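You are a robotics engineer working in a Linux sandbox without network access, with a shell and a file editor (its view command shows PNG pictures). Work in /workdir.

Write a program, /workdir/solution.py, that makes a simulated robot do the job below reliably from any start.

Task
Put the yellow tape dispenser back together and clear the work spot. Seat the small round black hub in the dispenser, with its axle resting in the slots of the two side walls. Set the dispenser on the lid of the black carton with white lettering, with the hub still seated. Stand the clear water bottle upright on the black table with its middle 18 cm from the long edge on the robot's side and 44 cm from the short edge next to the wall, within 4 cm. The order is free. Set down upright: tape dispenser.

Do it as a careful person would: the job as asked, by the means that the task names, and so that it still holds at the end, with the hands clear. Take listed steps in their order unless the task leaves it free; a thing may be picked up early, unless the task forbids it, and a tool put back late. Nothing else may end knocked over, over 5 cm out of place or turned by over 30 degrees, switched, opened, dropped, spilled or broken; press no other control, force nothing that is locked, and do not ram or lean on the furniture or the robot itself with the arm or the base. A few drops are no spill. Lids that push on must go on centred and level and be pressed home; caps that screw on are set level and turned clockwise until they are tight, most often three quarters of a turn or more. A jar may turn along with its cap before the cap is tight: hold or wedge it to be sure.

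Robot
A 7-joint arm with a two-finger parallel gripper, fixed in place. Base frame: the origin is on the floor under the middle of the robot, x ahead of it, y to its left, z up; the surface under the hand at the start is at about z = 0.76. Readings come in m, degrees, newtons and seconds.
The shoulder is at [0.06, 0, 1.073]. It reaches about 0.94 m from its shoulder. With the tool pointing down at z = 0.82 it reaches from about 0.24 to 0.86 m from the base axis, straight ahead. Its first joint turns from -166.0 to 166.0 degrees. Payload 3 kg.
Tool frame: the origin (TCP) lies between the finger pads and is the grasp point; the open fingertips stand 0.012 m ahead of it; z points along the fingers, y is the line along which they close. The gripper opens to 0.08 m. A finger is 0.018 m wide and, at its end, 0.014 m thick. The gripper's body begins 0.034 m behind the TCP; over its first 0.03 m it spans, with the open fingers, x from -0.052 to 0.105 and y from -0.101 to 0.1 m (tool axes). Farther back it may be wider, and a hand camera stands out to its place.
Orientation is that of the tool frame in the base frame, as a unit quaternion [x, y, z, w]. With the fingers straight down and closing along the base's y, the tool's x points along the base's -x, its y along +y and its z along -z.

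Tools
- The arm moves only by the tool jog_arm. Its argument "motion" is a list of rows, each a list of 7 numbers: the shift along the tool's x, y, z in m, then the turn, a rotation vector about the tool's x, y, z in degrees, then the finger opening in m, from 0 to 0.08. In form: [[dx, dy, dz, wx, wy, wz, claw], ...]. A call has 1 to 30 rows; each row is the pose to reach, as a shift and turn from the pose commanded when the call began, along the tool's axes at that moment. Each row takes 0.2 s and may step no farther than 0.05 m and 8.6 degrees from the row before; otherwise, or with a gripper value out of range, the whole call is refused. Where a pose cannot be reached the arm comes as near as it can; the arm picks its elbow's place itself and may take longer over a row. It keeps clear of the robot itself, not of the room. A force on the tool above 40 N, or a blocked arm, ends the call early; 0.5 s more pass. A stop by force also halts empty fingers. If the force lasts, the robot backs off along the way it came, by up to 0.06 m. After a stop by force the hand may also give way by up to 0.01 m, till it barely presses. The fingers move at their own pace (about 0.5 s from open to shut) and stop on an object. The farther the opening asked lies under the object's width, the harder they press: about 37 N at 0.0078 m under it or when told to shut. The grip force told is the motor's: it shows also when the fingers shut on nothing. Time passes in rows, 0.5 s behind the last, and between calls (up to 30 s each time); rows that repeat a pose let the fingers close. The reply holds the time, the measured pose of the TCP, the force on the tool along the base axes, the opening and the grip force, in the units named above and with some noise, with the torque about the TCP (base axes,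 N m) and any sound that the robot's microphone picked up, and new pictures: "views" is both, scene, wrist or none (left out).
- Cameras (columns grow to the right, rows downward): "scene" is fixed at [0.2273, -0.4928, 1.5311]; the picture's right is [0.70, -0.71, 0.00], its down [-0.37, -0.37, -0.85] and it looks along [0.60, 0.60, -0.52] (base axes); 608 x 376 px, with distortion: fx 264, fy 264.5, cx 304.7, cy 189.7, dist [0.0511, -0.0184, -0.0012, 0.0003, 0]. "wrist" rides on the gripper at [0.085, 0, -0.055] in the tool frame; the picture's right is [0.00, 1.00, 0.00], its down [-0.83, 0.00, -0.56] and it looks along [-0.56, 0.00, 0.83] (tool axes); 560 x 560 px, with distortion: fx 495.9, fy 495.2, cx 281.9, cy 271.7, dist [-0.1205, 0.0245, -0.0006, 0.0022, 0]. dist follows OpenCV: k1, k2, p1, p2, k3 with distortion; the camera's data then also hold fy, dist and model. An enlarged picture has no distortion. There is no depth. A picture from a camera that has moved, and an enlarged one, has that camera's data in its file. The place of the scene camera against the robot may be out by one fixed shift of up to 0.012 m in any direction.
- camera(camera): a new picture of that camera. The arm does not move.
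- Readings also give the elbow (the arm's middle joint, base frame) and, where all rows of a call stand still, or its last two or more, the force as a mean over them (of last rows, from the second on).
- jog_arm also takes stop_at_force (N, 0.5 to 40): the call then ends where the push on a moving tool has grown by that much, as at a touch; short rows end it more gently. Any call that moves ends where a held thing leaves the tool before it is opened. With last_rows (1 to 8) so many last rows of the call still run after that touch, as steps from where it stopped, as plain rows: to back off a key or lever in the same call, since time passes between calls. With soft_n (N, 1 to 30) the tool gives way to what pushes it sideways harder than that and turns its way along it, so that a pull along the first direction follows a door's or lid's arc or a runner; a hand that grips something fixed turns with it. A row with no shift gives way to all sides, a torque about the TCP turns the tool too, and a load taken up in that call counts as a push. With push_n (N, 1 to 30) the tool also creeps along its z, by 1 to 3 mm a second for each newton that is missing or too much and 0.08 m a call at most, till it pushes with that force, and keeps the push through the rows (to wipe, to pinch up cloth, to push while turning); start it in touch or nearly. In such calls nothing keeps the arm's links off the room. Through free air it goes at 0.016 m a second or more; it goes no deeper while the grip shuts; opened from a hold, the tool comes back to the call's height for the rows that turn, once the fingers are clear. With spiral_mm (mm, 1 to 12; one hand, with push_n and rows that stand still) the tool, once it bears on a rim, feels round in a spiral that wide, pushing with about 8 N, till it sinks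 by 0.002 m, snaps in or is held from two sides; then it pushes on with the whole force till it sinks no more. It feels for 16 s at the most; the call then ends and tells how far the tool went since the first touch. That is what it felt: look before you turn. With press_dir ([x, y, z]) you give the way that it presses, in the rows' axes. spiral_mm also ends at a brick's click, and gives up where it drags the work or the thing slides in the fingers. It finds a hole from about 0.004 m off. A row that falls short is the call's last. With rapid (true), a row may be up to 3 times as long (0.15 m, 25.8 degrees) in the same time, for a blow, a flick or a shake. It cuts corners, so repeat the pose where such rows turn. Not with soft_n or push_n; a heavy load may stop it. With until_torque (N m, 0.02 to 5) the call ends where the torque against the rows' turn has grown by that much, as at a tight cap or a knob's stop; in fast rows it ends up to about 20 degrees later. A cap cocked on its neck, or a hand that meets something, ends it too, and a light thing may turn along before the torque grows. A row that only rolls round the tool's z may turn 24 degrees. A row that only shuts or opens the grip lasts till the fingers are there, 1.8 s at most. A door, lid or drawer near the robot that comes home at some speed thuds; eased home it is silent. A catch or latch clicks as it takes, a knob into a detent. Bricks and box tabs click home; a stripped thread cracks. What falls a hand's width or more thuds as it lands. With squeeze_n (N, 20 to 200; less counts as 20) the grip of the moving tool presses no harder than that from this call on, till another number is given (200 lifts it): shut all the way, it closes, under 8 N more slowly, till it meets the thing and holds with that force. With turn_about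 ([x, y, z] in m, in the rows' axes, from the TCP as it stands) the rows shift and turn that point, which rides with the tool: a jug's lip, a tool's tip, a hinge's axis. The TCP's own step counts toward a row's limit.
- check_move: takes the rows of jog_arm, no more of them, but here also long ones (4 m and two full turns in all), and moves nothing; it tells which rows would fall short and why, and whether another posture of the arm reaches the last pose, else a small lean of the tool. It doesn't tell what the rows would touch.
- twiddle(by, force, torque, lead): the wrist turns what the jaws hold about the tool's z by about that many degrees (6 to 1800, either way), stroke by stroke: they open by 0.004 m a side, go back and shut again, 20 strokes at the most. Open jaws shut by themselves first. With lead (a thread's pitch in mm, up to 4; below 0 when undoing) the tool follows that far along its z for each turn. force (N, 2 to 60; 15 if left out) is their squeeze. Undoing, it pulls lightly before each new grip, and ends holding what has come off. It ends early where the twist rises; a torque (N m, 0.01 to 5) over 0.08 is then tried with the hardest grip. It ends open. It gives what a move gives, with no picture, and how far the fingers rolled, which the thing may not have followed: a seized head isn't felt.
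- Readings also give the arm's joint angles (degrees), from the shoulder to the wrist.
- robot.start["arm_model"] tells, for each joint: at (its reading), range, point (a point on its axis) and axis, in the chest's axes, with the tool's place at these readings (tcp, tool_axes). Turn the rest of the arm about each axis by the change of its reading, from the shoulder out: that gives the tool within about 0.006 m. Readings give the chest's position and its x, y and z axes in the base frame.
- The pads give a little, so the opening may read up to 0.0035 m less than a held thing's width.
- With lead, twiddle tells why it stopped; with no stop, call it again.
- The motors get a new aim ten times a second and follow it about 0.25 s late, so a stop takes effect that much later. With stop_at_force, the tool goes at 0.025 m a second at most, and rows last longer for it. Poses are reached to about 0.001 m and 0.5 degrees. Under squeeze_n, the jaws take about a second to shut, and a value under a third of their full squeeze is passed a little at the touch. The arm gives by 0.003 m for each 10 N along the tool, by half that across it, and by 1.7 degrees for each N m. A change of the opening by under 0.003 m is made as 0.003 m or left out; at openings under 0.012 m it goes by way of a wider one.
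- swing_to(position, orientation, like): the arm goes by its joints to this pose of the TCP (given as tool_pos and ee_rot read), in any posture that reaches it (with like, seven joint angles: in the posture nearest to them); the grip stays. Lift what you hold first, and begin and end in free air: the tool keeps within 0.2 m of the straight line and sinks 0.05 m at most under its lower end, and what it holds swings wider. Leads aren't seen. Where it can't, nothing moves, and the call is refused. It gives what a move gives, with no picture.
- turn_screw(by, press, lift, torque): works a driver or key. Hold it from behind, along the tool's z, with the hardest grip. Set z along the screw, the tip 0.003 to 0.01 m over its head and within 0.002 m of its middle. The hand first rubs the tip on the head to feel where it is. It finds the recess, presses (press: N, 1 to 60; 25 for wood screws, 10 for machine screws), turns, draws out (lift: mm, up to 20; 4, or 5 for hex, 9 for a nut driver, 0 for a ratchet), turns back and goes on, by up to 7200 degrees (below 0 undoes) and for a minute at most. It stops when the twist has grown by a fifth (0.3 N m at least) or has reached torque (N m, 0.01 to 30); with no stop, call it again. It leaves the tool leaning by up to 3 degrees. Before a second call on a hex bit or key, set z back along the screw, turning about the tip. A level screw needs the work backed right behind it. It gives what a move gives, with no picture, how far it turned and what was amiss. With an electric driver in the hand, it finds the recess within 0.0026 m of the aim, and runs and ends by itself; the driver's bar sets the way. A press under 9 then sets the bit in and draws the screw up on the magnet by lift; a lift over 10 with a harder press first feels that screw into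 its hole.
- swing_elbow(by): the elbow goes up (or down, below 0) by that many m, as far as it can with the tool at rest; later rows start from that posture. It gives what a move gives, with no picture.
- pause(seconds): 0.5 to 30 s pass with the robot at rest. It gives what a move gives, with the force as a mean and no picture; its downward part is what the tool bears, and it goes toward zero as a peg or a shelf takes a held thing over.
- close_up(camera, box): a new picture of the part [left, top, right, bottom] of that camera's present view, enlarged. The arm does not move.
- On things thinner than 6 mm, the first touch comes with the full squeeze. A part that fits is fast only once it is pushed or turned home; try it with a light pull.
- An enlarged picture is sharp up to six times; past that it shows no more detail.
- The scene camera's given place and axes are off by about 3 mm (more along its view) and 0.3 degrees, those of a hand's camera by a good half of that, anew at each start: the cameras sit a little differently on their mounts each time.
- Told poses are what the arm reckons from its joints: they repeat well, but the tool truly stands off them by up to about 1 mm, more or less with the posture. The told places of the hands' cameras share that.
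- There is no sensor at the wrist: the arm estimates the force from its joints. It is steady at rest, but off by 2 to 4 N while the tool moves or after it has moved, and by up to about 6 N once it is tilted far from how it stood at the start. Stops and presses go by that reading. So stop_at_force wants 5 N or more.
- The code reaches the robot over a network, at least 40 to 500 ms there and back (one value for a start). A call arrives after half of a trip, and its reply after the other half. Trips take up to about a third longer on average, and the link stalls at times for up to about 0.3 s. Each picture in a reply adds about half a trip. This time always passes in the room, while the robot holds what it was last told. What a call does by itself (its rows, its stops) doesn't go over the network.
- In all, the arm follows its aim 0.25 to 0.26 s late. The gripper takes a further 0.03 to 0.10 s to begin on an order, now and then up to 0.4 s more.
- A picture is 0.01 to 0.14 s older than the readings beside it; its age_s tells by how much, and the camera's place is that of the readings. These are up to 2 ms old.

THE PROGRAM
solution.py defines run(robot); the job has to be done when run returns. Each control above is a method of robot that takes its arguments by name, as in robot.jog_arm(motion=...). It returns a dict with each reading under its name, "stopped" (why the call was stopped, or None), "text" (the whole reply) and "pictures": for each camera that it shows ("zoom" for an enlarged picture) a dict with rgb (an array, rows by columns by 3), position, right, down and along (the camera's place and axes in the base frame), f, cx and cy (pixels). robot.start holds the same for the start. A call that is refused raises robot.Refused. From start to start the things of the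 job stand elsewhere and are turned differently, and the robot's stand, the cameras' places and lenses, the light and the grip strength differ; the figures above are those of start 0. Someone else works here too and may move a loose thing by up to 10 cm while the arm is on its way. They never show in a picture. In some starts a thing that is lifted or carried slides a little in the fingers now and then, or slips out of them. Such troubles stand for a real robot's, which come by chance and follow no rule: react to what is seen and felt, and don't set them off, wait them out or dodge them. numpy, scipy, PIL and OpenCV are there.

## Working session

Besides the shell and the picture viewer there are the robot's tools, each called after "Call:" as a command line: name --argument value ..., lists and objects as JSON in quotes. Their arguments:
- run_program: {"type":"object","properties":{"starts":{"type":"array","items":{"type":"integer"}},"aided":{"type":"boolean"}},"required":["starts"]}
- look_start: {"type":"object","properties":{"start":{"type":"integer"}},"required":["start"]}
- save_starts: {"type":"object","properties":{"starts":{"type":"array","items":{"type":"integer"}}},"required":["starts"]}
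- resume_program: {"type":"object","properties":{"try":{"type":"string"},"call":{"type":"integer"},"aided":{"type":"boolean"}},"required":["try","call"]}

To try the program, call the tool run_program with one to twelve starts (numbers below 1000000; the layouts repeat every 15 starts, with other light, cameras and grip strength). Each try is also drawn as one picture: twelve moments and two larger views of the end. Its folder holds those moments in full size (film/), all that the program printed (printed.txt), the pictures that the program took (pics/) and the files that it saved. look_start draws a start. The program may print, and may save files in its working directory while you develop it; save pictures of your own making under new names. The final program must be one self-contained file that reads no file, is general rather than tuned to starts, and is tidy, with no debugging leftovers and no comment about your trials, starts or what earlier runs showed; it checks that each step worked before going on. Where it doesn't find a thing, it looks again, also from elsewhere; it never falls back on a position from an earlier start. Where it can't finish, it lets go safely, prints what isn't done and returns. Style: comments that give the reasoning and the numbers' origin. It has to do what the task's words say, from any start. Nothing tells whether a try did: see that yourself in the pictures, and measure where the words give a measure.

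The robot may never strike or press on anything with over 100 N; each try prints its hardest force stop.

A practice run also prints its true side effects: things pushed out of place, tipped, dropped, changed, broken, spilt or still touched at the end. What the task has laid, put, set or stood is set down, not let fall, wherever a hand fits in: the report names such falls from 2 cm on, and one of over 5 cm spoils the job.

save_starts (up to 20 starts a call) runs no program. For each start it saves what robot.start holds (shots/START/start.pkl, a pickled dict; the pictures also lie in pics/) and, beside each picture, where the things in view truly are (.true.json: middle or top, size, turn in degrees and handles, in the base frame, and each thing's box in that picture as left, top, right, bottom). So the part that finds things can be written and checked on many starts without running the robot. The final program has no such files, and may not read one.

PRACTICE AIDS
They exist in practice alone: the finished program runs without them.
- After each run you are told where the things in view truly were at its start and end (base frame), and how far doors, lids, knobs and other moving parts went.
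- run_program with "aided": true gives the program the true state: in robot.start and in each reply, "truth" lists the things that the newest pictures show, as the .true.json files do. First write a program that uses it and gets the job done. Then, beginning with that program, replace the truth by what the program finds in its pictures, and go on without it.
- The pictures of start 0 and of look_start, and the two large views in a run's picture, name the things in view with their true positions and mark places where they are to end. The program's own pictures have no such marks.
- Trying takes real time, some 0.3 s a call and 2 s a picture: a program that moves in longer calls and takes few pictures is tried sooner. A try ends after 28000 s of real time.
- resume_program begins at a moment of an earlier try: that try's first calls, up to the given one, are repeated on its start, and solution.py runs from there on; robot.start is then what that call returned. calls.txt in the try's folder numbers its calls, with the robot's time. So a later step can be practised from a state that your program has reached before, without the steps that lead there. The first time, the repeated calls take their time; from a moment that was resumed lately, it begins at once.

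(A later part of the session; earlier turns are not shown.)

View /workdir/v/scenes_a.png

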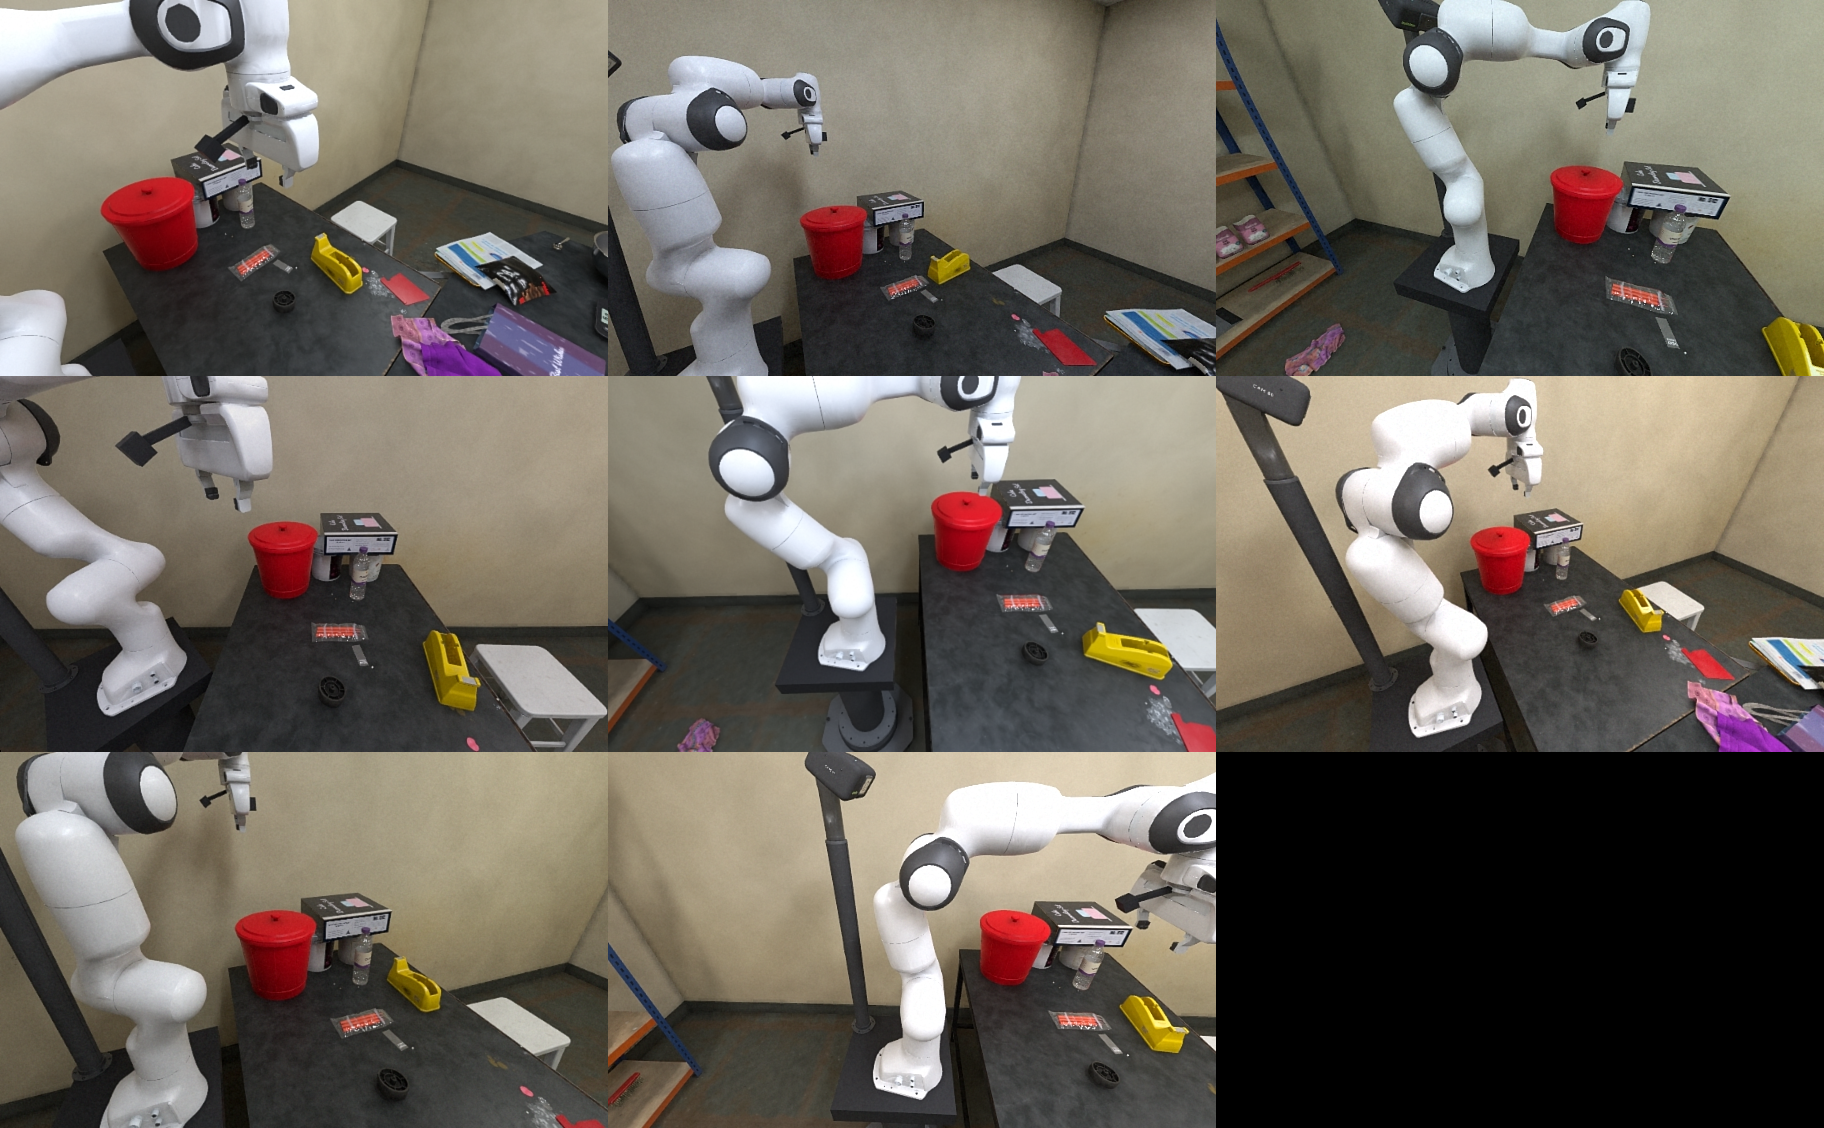

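View /workdir/v/scenes_b.png

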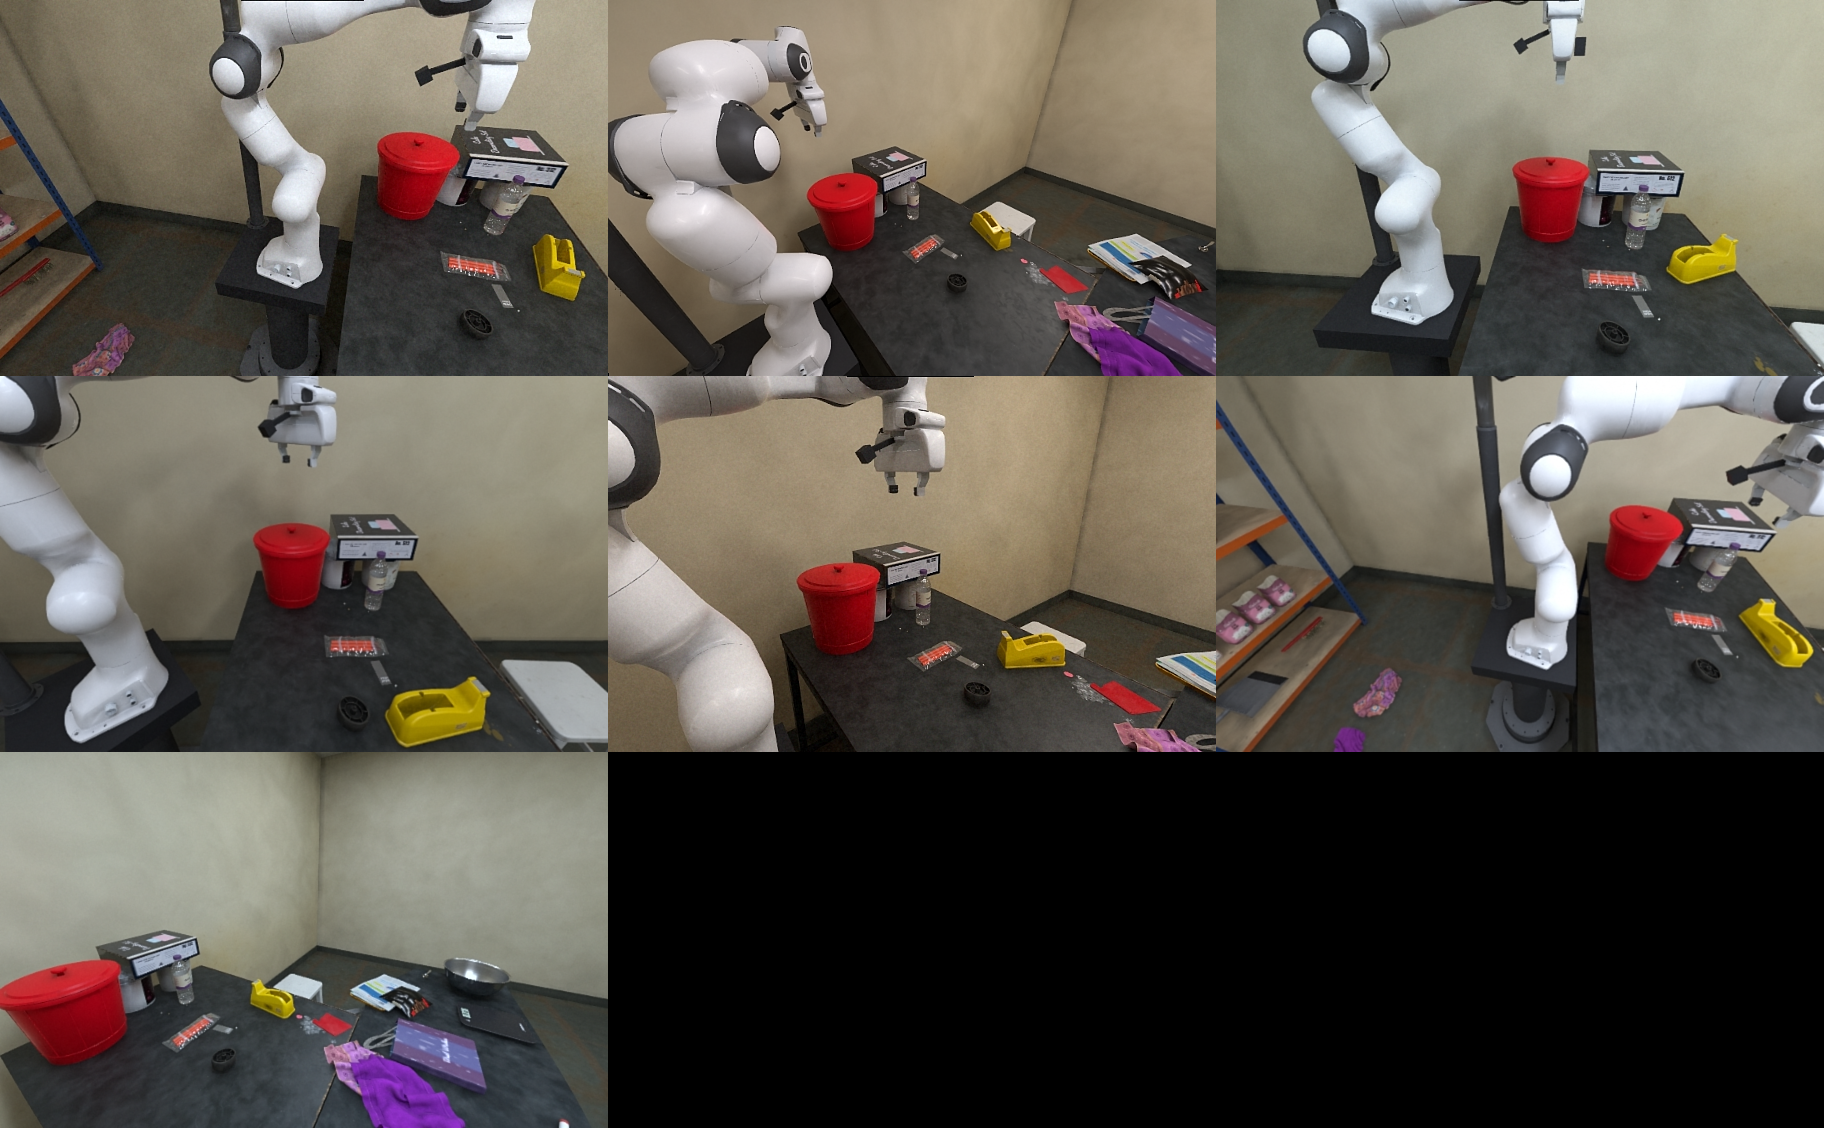

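View /workdir/v/wrists.png

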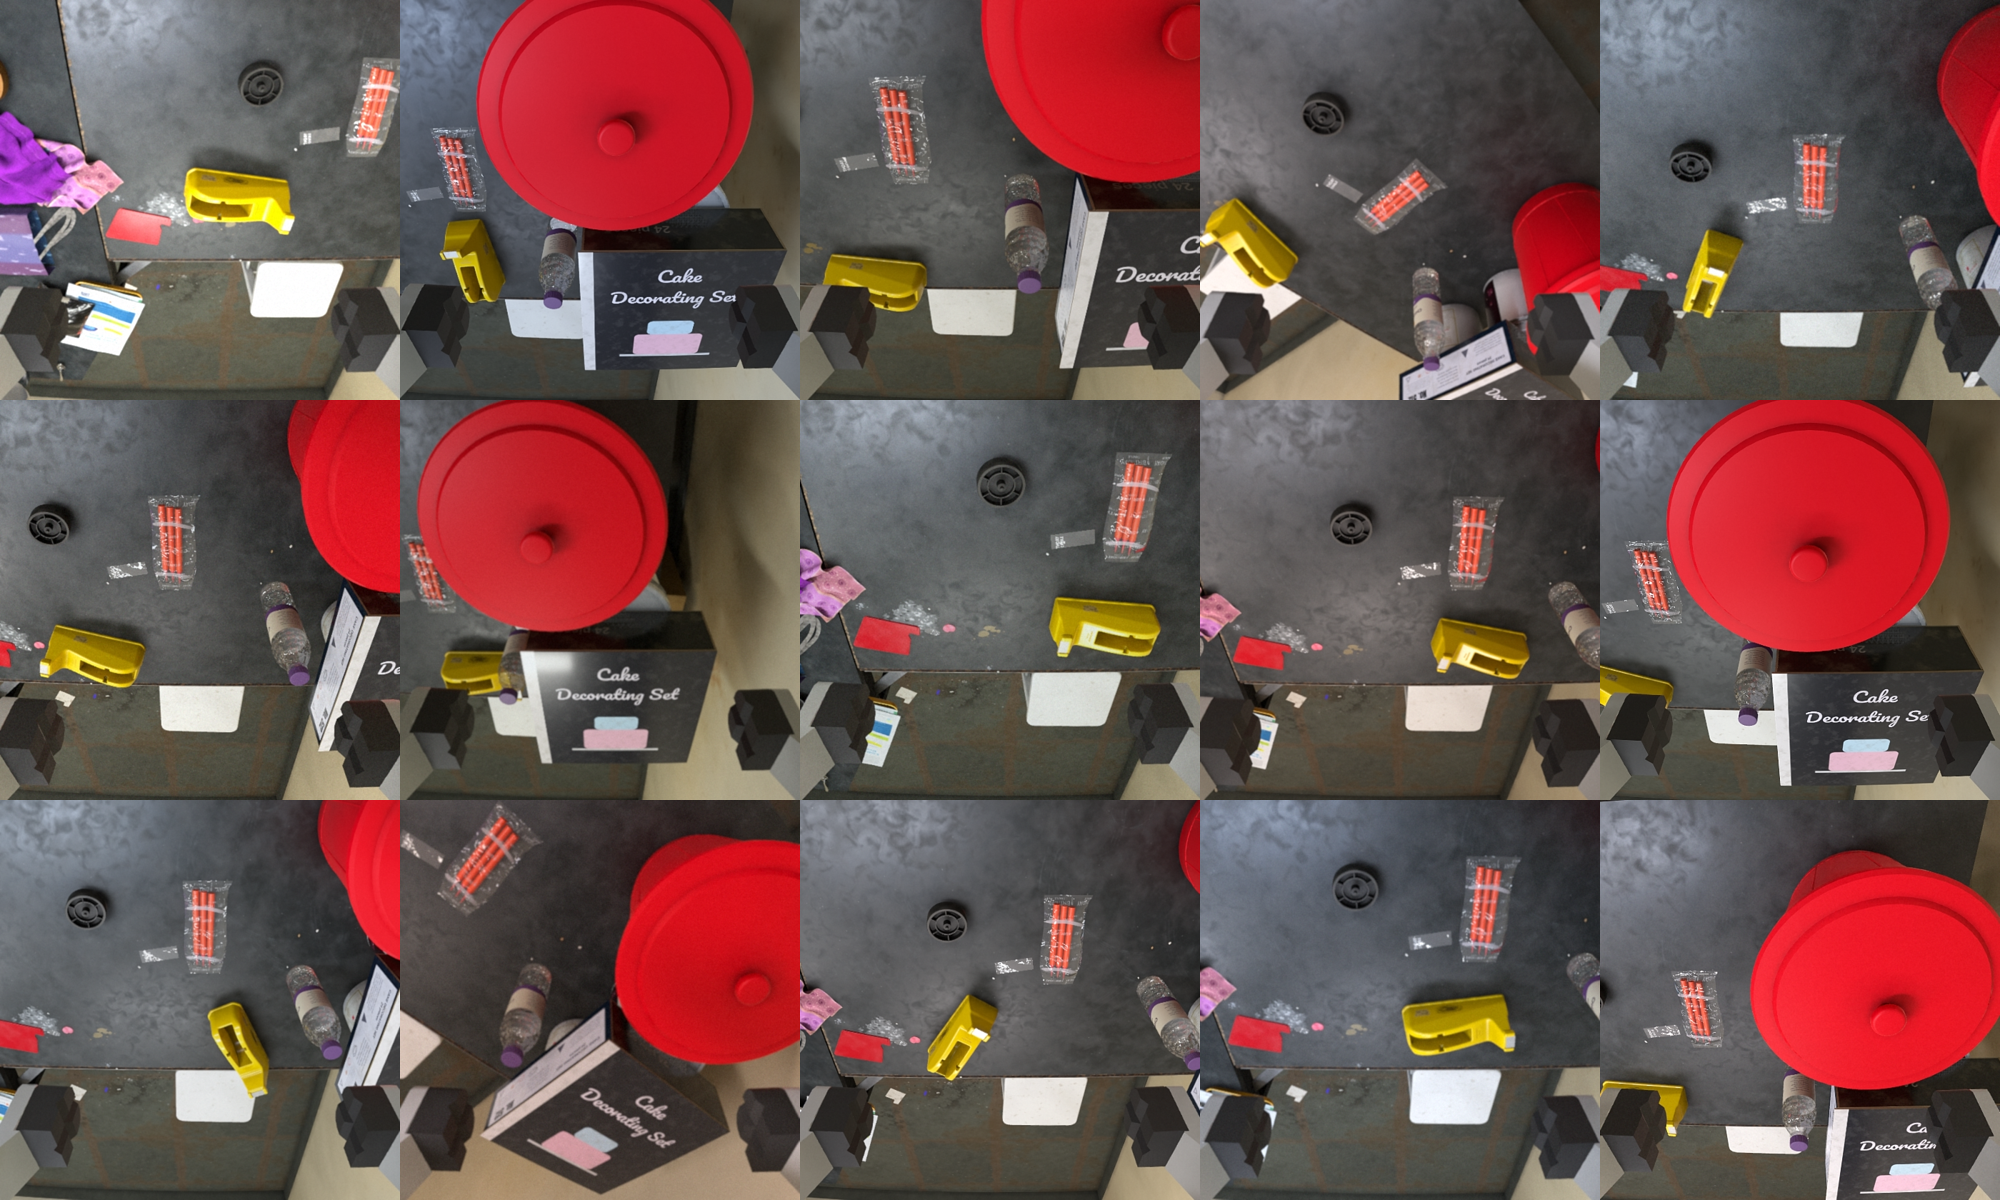

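```bash
mkdir -p /workdir/dev && cd /workdir && cat > dev/base.py <<'EOF'
import numpy as np, cv2, pickle
from scipy.spatial.transform import Rotation as Rot

def unit(v):
    v=np.asarray(v,float); return v/np.linalg.norm(v)
def rot(axis,deg): return Rot.from_rotvec(unit(axis)*np.radians(deg)).as_matrix()
X,Y,Z=np.eye(3)
DOWN=np.diag([-1.,1,-1])
CAM_P=np.array([0.085,0,-0.055]); CAM_A=unit([-0.564,0,0.8258])

class Arm:
    def __init__(s,robot):
        s.r=robot; s.take(robot.start); s.claw=0.08; s.n=0
    def take(s,o):
        s.o=o; s.p=np.array(o['tool_pos']); s.R=Rot.from_quat(o['ee_rot']).as_matrix(); return o
    def go(s,p,R=None,step=0.035,turn=7,claw=None,**kw):
        p=np.array(p,float); R=s.R if R is None else R
        if claw is not None: s.claw=claw
        while True:
            d=s.R.T@(p-s.p); w=np.degrees(Rot.from_matrix(s.R.T@R).as_rotvec())
            n=int(max(1,np.ceil(np.linalg.norm(d)/step),np.ceil(np.linalg.norm(w)/turn)))
            rows=[[*(d*k/n),*(w*k/n),s.claw] for k in range(1,min(n,30)+1)]
            o=s.take(s.r.jog_arm(motion=[[float(x) for x in r] for r in rows],**kw))
            if n<=30 or o['stopped']: return o
    def shot(s,name,cam='wrist',box=None):
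        o=s.r.camera(camera=cam) if box is None else s.r.close_up(camera=cam,box=box)
        pic=list(o['pictures'].values())[0]
        pickle.dump(dict(pic=pic,p=s.p,R=s.R,truth=o.get('truth')),open(f'{s.n:02d}_{name}.pkl','wb')); s.n+=1
        return pic
def view_pose(target,az,tilt,dist):
    """camera looks at target, heading az, tilt from the vertical"""
    R=rot(Z,az)@rot(Y,-(tilt-34.33))@DOWN
    c=np.array(target)-dist*(R@CAM_A)
    return c-R@CAM_P,R
EOF
cat > dev/ex1.py <<'EOF'
def run(robot):
    a=Arm(robot)
    T={t['name']:t for t in robot.start['truth']} if isinstance(robot.start['truth'],list) else None
    print(robot.start['truth'])
    hub=np.array(T['tape hub']['centre']); d=np.array(T['tape dispenser']['centre'])
    for az,tilt in ((0,34),(0,0),(60,45),(-60,45)):
        p,R=view_pose(hub,az,tilt,0.22); o=a.go(p,R); print(o['text']); a.shot('hub')
    for az,tilt in ((0,34),(0,55),(60,34),(90,20),(-60,34),(-90,20)):
        p,R=view_pose(d,az,tilt,0.3); o=a.go(p,R); print(o['stopped'],p,a.p,o['joint angles']); a.shot('disp')
    print(o.keys())
    print(robot.check_move(motion=[[0.5,0.5,0,0,0,0,0.08]]))
EOF
cat dev/base.py dev/ex1.py > solution.py
```

```text
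(no output)
```

Call:
run_program --starts '[0]' --aided true

```text
start 0: the program ran to its end; ended at 30 s after 21 calls; force stops 0; side effects: none; picture: runs/003_start0/film.png
truly, at the start (base frame, m): tape hub middle [0.565, -0.065, 0.781], turned 120.0 degrees; tape dispenser middle [0.795, -0.095, 0.811], turned 171.0 degrees; water bottle middle [0.722, 0.361, 0.878], turned 38.0 degrees; black work table top [0.61, -0.187, 0.76], turned 90.0 degrees
truly, at the end (base frame, m): tape hub middle [0.565, -0.065, 0.781], turned 120.0 degrees; dispenser hub seat top [0.79, -0.128, 0.796], turned 171.0 degrees; tape dispenser middle [0.795, -0.095, 0.811], turned 171.0 degrees; water bottle middle [0.722, 0.361, 0.878], turned 38.0 degrees; black work table top [0.61, -0.187, 0.76], turned 90.0 degrees; front old tape scrap middle [0.838, -0.062, 0.788], turned -99.0 degrees; rear old tape scrap middle [0.749, -0.151, 0.79], turned 81.0 degrees; icing crumb middle [0.7, 0.02, 0.761], turned -135.0 degrees; fondant heart middle [0.874, -0.172, 0.761], turned -175.0 degrees; curled film scrap middle [0.884, -0.209, 0.762], turned 75.0 degrees; torn wrapper middle [0.671, 0.063, 0.76], its own corners [[0.691, 0.027, 0.76], [0.679, 0.104, 0.76], [0.651, 0.1, 0.761], [0.663, 0.023, 0.76]], 100% lying open; icing crumb middle [1.006, -0.07, 0.759], turned 90.0 degrees; cake scraper middle [0.897, -0.314, 0.762], turned 90.0 degrees; birthday candle pack middle [0.617, 0.158, 0.769], turned 90.0 degrees
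hed; short by 0.635 m and 0.0 degrees; no clear posture reaches the last pose from here)', 'would fall short': 'row 1 (row 1: the arm is stretched; short by 0.635 m and 0.0 degrees; no clear posture reaches the last pose from here)', 'truth': [{'name': 'tape hub', 'centre': [0.565, -0.065, 0.781], 'size': [0.075, 0.075, 0.043], 'yaw': 120.0, 'tilt': 13, 'foot_top_z': [0.752, 0.81]}, {'name': 'dispenser hub seat', 'top': [0.79, -0.128, 0.796], 'size': [0.046, 0.077], 'yaw': 171.0}, {'name': 'tape dispenser', 'centre': [0.795, -0.095, 0.811], 'size': [0.081, 0.207, 0.102], 'yaw': 171.0, 'tilt': 0, 'foot_top_z': [0.76, 0.861]}, {'name': 'water bottle', 'centre': [0.722, 0.361, 0.878], 'size': [0.061, 0.059, 0.235], 'yaw': 38.0, 'tilt': 0, 'foot_top_z': [0.76, 0.995]}, {'name': 'black work table', 'top': [0.61, -0.187, 0.76], 'size': [1.645, 0.77], 'yaw': 90.0}, {'name': 'front old tape scrap', 'centre': [0.838, -0.062, 0.788], 'size': [0.027, 0.016, 0.0], 'yaw': -99.0, 'tilt': 86, 'foot_top_z': [0.78, 0.796]}, {'name': 'rear old tape scrap', 'centre': [0.749, -0.151, 0.79], 'size': [0.027, 0.016, 0.0], 'yaw': 81.0, 'tilt': 86, 'foot_top_z': [0.782, 0.798]}, {'name': 'icing crumb', 'centre': [0.7, 0.02, 0.761], 'size': [0.007, 0.004, 0.002], 'yaw': -135.0, 'tilt': 0, 'foot_top_z': [0.76, 0.762]}, {'name': 'fondant heart', 'centre': [0.874, -0.172, 0.761], 'size': [0.021, 0.026, 0.002], 'yaw': -175.0, 'tilt': 0, 'foot_top_z': [0.76, 0.762]}, {'name': 'curled film scrap', 'centre': [0.884, -0.209, 0.762], 'size': [0.032, 0.016, 0.004], 'yaw': 75.0, 'tilt': 0, 'foot_top_z': [0.76, 0.764]}, {'name': 'torn wrapper', 'centre': [0.671, 0.063, 0.76], 'corners': [[0.651, 0.1, 0.761], [0.663, 0.023, 0.76], [0.691, 0.027, 0.76], [0.679, 0.104, 0.76]], 'top_z': 0.761, 'own_corners': [[0.691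, 0.027, 0.76], [0.679, 0.104, 0.76], [0.651, 0.1, 0.761], [0.663, 0.023, 0.76]], 'lies_open': 1.0}, {'name': 'icing crumb', 'centre': [1.006, -0.07, 0.759], 'size': [0.006, 0.004, 0.002], 'yaw': 90.0, 'tilt': 0, 'foot_top_z': [0.758, 0.76]}, {'name': 'cake scraper', 'centre': [0.897, -0.314, 0.762], 'size': [0.16, 0.111, 0.004], 'yaw': 90.0, 'tilt': 0, 'foot_top_z': [0.76, 0.764]}, {'name': 'birthday candle pack', 'centre': [0.617, 0.158, 0.769], 'size': [0.082, 0.196, 0.018], 'yaw': 90.0, 'tilt': 0, 'foot_top_z': [0.76, 0.777]}, {'name': 'bottle cap', 'centre': [0.722, 0.361, 0.991], 'size': [0.031, 0.03, 0.014], 'yaw': 38.0, 'tilt': 0, 'foot_top_z': [0.984, 0.998]}], 'pictures': {}}
```

```bash
cd /workdir; ls runs/003_start0 runs/003_start0/pics; head -c 3000 runs/003_start0/printed.txt | tail -c 2400; cat runs/003_start0/calls.txt | cut -c1-200 | head -8
cat > dev/mont.py <<'EOF'
import sys,cv2,numpy as np
def mont(ims,out,cols=4,size=None):
    ims=[cv2.imread(i) if isinstance(i,str) else i for i in ims]
    if size: ims=[cv2.resize(i,(size,int(size*i.shape[0]/i.shape[1])),interpolation=cv2.INTER_AREA if size<i.shape[1] else cv2.INTER_CUBIC) for i in ims]
    h=max(i.shape[0] for i in ims); w=max(i.shape[1] for i in ims)
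    rows=(len(ims)+cols-1)//cols
    M=np.zeros((rows*h,min(cols,len(ims))*w,3),np.uint8)
    for k,i in enumerate(ims):
        if i.ndim==2: i=cv2.cvtColor(i,cv2.COLOR_GRAY2BGR)
        M[k//cols*h:k//cols*h+i.shape[0],k%cols*w:k%cols*w+i.shape[1]]=i
    cv2.imwrite(out,M)
if __name__=='__main__':
    mont(sys.argv[4:],sys.argv[1],int(sys.argv[2]),int(sys.argv[3]))
EOF
python3 dev/mont.py v/m.png 4 480 $(ls runs/003_start0/pics/*wrist.png | tail -10)
```

```text
runs/003_start0:
00_hub.pkl
01_hub.pkl
02_hub.pkl
03_hub.pkl
04_disp.pkl
05_disp.pkl
06_disp.pkl
07_disp.pkl
08_disp.pkl
09_disp.pkl
calls.txt
film
film.png
pics
printed.txt
solution.py

runs/003_start0/pics:
000_scene.json
000_scene.png
000_wrist.json
000_wrist.png
002_wrist.json
002_wrist.png
005_wrist.json
005_wrist.png
007_wrist.json
007_wrist.png
010_wrist.json
010_wrist.png
012_wrist.json
012_wrist.png
014_wrist.json
014_wrist.png
017_wrist.json
017_wrist.png
019_wrist.json
019_wrist.png
022_wrist.json
022_wrist.png
024_wrist.json
024_wrist.png
01, -0.003]
ft_force: [-0.6, 0.1, -2.0]
ft_torque: [-0.2, -0.1, -0.07]
finger_gap: 0.0799
grasp_force: 0.0
joint angles: [-9.8, 3.0, 1.8, 142.5, -0.4, 34.8, -7.6]
elbow: [0.1579, -0.0139, 1.384]
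joints allow a turn about the tool's z of: [120.0, -200.0]
chest position: [-0.0, 0.0003, 1.0727]
chest axes: [[1.0, 0.0, 0.0], [0.0, 1.0, 0.0], [0.0, 0.0, 1.0]]
clock: 5.2
tool_pos: [0.6039, -0.065, 0.9086]
ee_rot: [0.001, 0.956, -0.001, -0.293]
ft_force: [0.9, -0.5, -1.8]
ft_torque: [-0.05, 0.18, -0.23]
finger_gap: 0.0799
grasp_force: 0.1
joint angles: [-7.1, 31.6, 1.7, 96.1, -3.9, 86.3, -3.8]
elbow: [0.2941, -0.0271, 1.2991]
joints allow a turn about the tool's z of: [130.0, -240.0]
chest position: [-0.0, 0.0002, 1.0727]
chest axes: [[1.0, 0.0, 0.0], [0.0, 1.0, 0.0], [0.0, 0.0, 1.0]]
clock: 8.2
tool_pos: [0.5349, -0.1194, 0.898]
ee_rot: [-0.499, 0.861, 0.047, 0.08]
ft_force: [-0.8, -0.4, 1.1]
ft_torque: [0.02, -0.06, -0.13]
finger_gap: 0.0799
grasp_force: 0.1
joint angles: [-25.2, 6.3, 9.6, 140.6, 17.8, 31.9, -91.1]
elbow: [0.1701, -0.037, 1.3782]
joints allow a turn about the tool's z of: [210.0, -120.0]
chest position: [-0.0, 0.0001, 1.0727]
chest axes: [[1.0, 0.0, -0.0001], [0.0, 1.0, 0.0001], [0.0001, -0.0001, 1.0]]
clock: 12.6
tool_pos: [0.5335, -0.011, 0.8982]
ee_rot: [0.498, 0.862, -0.047, 0.078]
ft_force: [-1.3, 0.8, -1.3]
ft_torque: [-0.11, -0.1, 0.02]
finger_gap: 0.0799
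grasp_force: 0.1
joint angles: [-4.8, 3.4, 4.2, 145.2, -20.6, 27.6, 77.3]
elbow: [0.1611, -0.002, 1.3831]
joints allow a turn about the tool's z of: [40.0, -280.0]
chest position: [-0.0, 0.0002, 1.0727]
chest axes: [[1.0, 0.0, 0.0], [0.0, 1.0, 0.0], [0.0, 0.0, 1.0]]
None [ 0.71191499 -0.095       1.00421658] [ 0.7124 -0.0951  1.0047] [-18.2, 23.2, 11.3, 97.1, -5.0, 60.5, -5.4]
None [ 0.64819083 -0.095       0.96160821] [ 0.6481 -0.0952  0.9615] [-22.7, 10.0, 13.4, 131.2, 3.4, 18.7, -12.7]
None [ 0.75345749 -0.16695373  1.00421658] [ 0.753  -0.1666  1.0043] [-26.0, 34.1, 16.6, 80.9, -10.4, 66.8, -68.2]
None [ 0.795      -0.12887371  1.01857731] [ 0.7958 -0.1282  1.0191] [-17.5, 39.6, 16.2, 70.4, -25.9, 71.4, -86.6]
None [ 0.75345749 -0.02304627  1.00421658] [ 0.7529 -0.0232  1.0036] [-2.8, 29.0, 1.1, 87.7, -0.4, 63.4, 58.4]
None [ 0.795      -0.06112629  1.01857731] [ 0.7952 -0.061   1.0184] [-8.2, 39.8, 0.0, 68.1, 14.5, 74.8, 78.0]
dict_keys(['stopped', 'text', 'clock', 'tool_pos', 'ee_ro1 3.2 s jog_arm
2 3.3 s camera
3 5.2 s jog_arm
4 5.3 s camera
5 8.2 s jog_arm
6 8.3 s camera
7 12.6 s jog_arm
8 12.8 s camera
```

View /workdir/v/m.png

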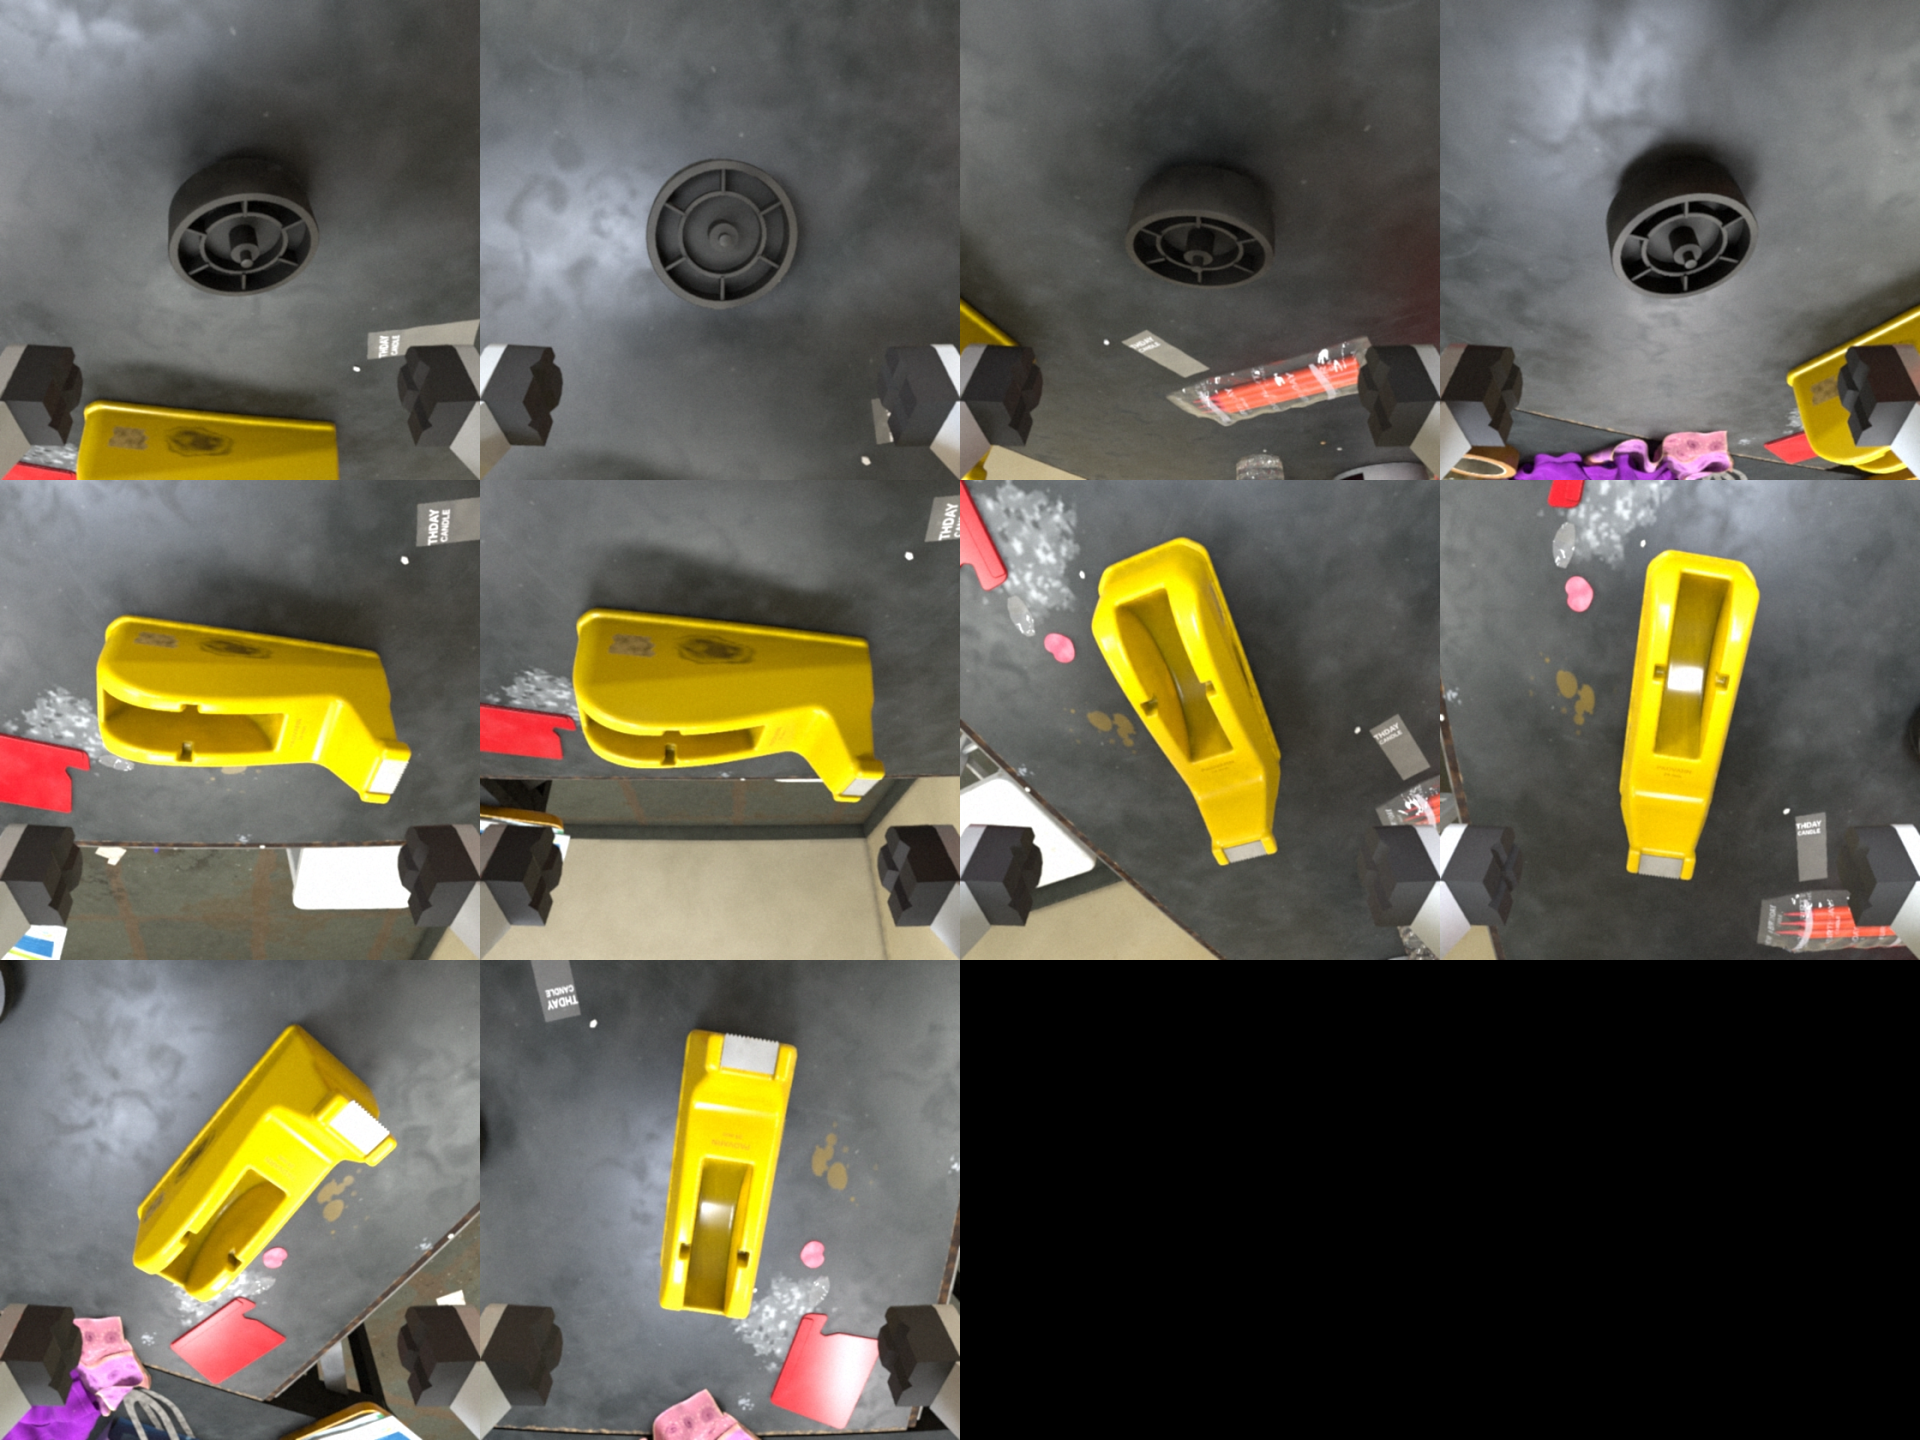

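```bash
cd /workdir && cat > dev/ex1.py <<'EOF'
def run(robot):
    a=Arm(robot)
    T={t['name']:t for t in robot.start['truth']}
    hub=np.array(T['tape hub']['centre']); d=np.array(T['tape dispenser']['centre']); seat=np.array([0.79,-0.128,0.82])
    for az,tilt in ((0,0),(-60,60),(30,60)):
        p,R=view_pose(hub,az,tilt,0.24); o=a.go(p,R); print(o['stopped'],p,a.p,o['joint angles']); a.shot('hub',box=[170,160,394,384])
    for az,tilt,dist in ((-9,65,0.33),(-9,30,0.3),(81,0,0.3),(81,40,0.3),(-99,0,0.3),(-99,45,0.3)):
        a.go(a.p+[0,0,0.08])
        p,R=view_pose(d,az,tilt,dist); o=a.go(p+[0,0,0.08],R);o=a.go(p,R); print(o['stopped'],p,a.p,o['joint angles']); a.shot('disp',box=[70,60,494,484])
        p,R=view_pose(seat,az,tilt,dist-0.08); o=a.go(p,R); print(o['stopped'],p,a.p,o['joint angles']); a.shot('seat',box=[200,190,364,354])
EOF
cat dev/base.py dev/ex1.py > solution.py
```

```text
(no output)
```

Call:
run_program --starts '[0]' --aided true

```text
start 0: the program ran to its end; ended at 38 s after 42 calls; force stops 0; side effects: none; picture: runs/004_start0/film.png
truly, at the start (base frame, m): tape hub middle [0.565, -0.065, 0.781], turned 120.0 degrees; tape dispenser middle [0.795, -0.095, 0.811], turned 171.0 degrees; water bottle middle [0.722, 0.361, 0.878], turned 38.0 degrees; black work table top [0.61, -0.187, 0.76], turned 90.0 degrees
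truly, at the end (base frame, m): tape hub middle [0.565, -0.065, 0.781], turned 120.0 degrees; dispenser hub seat top [0.79, -0.128, 0.796], turned 171.0 degrees; tape dispenser middle [0.795, -0.095, 0.811], turned 171.0 degrees; black work table top [0.61, -0.187, 0.76], turned 90.0 degrees; rear old tape scrap middle [0.749, -0.151, 0.79], turned 81.0 degrees; fondant heart middle [0.874, -0.172, 0.761], turned -175.0 degrees; birthday candle pack middle [0.617, 0.158, 0.769], turned 90.0 degrees; cake scraper middle [0.897, -0.314, 0.762], turned 90.0 degrees; icing crumb middle [1.006, -0.07, 0.759], turned 90.0 degrees; spare flowered rag middle [0.763, -0.471, 0.767], its own corners [[0.777, -0.329, 0.761], [0.705, -0.479, 0.762], [0.742, -0.609, 0.762], [0.795, -0.456, 0.785]], 41% lying open
None [ 0.6041669  -0.065       0.92764435] [ 0.6049 -0.0649  0.9271] [-7.5, 30.7, 2.2, 94.8, -4.2, 89.0, -3.5]
None [0.51129286 0.0280235  0.88824171] [0.5111 0.0267 0.8885] [8.5, 2.3, -2.7, 148.6, -54.4, 28.8, 114.1]
None [ 0.4719765  -0.11870714  0.88824171] [ 0.4713 -0.1191  0.8878] [-41.9, 16.5, 6.7, 133.8, -129.4, -28.2, 69.3]
None [ 0.5995154  -0.06403828  0.94650456] [ 0.6002 -0.0637  0.9464] [41.7, 25.7, -63.5, 122.6, -113.9, -27.3, 120.1]
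None [ 0.66612857 -0.10838069  0.92169771] [ 0.6657 -0.1085  0.9224] [24.6, 38.0, -52.6, 106.5, -108.9, -33.2, 118.7]
None [ 0.72644997 -0.08414274  1.00954163] [ 0.6639 -0.1087  0.9239] [24.8, 37.7, -52.8, 106.8, -109.0, -33.2, 118.7]
None [ 0.76095997 -0.12340051  0.94926104] [ 0.6639 -0.1088  0.9239] [24.4, 37.6, -52.5, 106.8, -108.9, -33.3, 117.9]
None [ 0.80112672 -0.05631744  1.01764435] [ 0.6644 -0.1081  0.9323] [24.0, 36.2, -51.6, 106.0, -112.3, -32.7, 118.4]
None [ 0.79612717 -0.0893146   0.94664435] [ 0.6648 -0.1076  0.9327] [24.0, 36.6, -51.7, 105.4, -112.8, -33.3, 118.1]
None [ 0.77891439 -0.19656053  0.99447337] [ 0.6707 -0.1143  0.9447] [13.7, 33.0, -39.9, 100.7, -123.9, -32.3, 118.4]
None [ 0.78195907 -0.17876845  0.94219167] [ 0.6742 -0.1178  0.9439] [8.3, 33.1, -33.8, 97.5, -129.2, -32.7, 119.2]
None [ 0.78887328 -0.13368256  1.01764435] [ 0.6729 -0.117   0.9511] [8.6, 31.9, -34.2, 98.5, -128.6, -32.6, 119.6]
None [ 0.78387283 -0.1666854   0.94664435] [ 0.6735 -0.1174  0.9506] [8.9, 31.9, -34.6, 99.0, -127.4, -32.1, 119.3]
None [0.8135259  0.02196795 0.98481328] [ 0.6737 -0.1136  0.9578] [14.8, 32.2, -41.2, 100.3, -123.9, -32.8, 119.9]
None [ 0.79967631 -0.06690615  0.93724677] [ 0.6745 -0.1135  0.9571] [15.5, 32.3, -42.0, 100.9, -122.6, -32.3, 119.9]
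```

```bash
cd /workdir && cat >> dev/base.py <<'EOF'

class Kin:
    def __init__(s,start):
        m=start['arm_model']; C=np.array(start['chest axes']).T; c=np.array(start['chest position'])
        s.at=np.radians(m['at']); s.lim=np.radians(m['range']); s.pt=np.array(m['point'])@C.T+c
        s.ax=np.array([unit(a) for a in m['axis']])@C.T; s.tcp=C@np.array(m['tcp'])+c
        s.R0=Rot.from_matrix(C@np.array(m['tool_axes']).T).as_matrix()
        s.K=[np.array([[0,-a[2],a[1]],[a[2],0,-a[0]],[-a[1],a[0],0]]) for a in s.ax]; s.K2=[k@k for k in s.K]
    def fk(s,q):
        R=np.eye(3); t=np.zeros(3); P=np.empty((7,3)); A=np.empty((7,3))
        for i in range(7):
            P[i]=R@s.pt[i]+t; A[i]=R@s.ax[i]; d=q[i]-s.at[i]
            R=R@(np.eye(3)+np.sin(d)*s.K[i]+(1-np.cos(d))*s.K2[i]); t=P[i]-R@s.pt[i]
        return R@s.tcp+t,R@s.R0,P,A
    def ik(s,p,R,q,it=60,margin=3):
        q=np.array(q,float); lo=s.lim[:,0]+np.radians(margin); hi=s.lim[:,1]-np.radians(margin)
        for k in range(it):
            pp,RR,P,A=s.fk(q); e=np.r_[p-pp,0.3*Rot.from_matrix(R@RR.T).as_rotvec()]
            if np.linalg.norm(e)<2e-4: return q,0.
            J=np.vstack([np.cross(A,pp-P).T,0.3*A.T])
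            dq=J.T@np.linalg.solve(J@J.T+4e-4*np.eye(6),e)
            at=((q<=lo)&(dq<0))|((q>=hi)&(dq>0))
            if at.any():
                J[:,at]=0; dq=J.T@np.linalg.solve(J@J.T+4e-4*np.eye(6),e)
            q=np.clip(q+dq*min(1,0.4/(np.abs(dq).max()+1e-9)),lo,hi)
        return q,np.linalg.norm(e)
    def best(s,p,R):
        out=[]
        h=np.arctan2(p[1],p[0]-0.06)
        for q7 in (-150,-45,60):
            for q5 in (0,-70,70):
                q,e=s.ik(np.array(p),R,np.r_[h,np.radians([20,0,100,q5,60,q7])])
                if e==0: out.append((abs(q[2])+0.3*abs(q[4])+2*max(0,np.radians(15)-np.minimum(q-s.lim[:,0],s.lim[:,1]-q).min()),q))
        return min(out,key=lambda x:x[0])[1] if out else None
def swing(a,k,p,R):
    q=k.best(p,R)
    if q is None: print('no ik',p); return False
    try: a.take(a.r.swing_to(position=[float(x) for x in p],orientation=[float(x) for x in Rot.from_matrix(R).as_quat()],like=[float(x) for x in np.degrees(q)]))
    except a.r.Refused as e: print('refused',e); return False
    print('swing',np.degrees(q).round(),a.o['joint angles'],a.o['stopped'],a.p-p)
    return True
EOF
cat > dev/ex1.py <<'EOF'
def run(robot):
    a=Arm(robot); k=Kin(robot.start)
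    T={t['name']:t for t in robot.start['truth']}
    hub=np.array(T['tape hub']['centre']); d=np.array(T['tape dispenser']['centre']); seat=np.array([0.79,-0.128,0.82])
    for az,tilt,dist in ((-9,70,0.33),(-9,30,0.3),(81,0,0.3),(81,40,0.3),(81,70,0.33),(-99,0,0.3),(-99,45,0.3),(-99,70,0.33)):
        p,R=view_pose(d,az,tilt,dist)
        if not swing(a,k,p+[0,0,0.08],R): continue
        o=a.go(p,R); print(o['stopped'],p,a.p,o['joint angles']); a.shot('disp',box=[70,60,494,484])
        p,R=view_pose(seat,az,tilt,dist-0.06); o=a.go(p,R); print(o['stopped'],p,a.p,o['joint angles']); a.shot('seat',box=[200,190,364,354])
        a.go(a.p+[0,0,0.1])
EOF
cat dev/base.py dev/ex1.py > solution.py; ls runs/004_start0/pics | head -12;  python3 dev/mont.py v/m.png 3 600 $(ls runs/004_start0/pics/*zoom*.png | head -3)
```

```text
000_scene.json
000_scene.png
000_wrist.json
000_wrist.png
002_zoom.json
002_zoom.png
005_zoom.json
005_zoom.png
007_zoom.json
007_zoom.png
012_zoom.json
012_zoom.png
```

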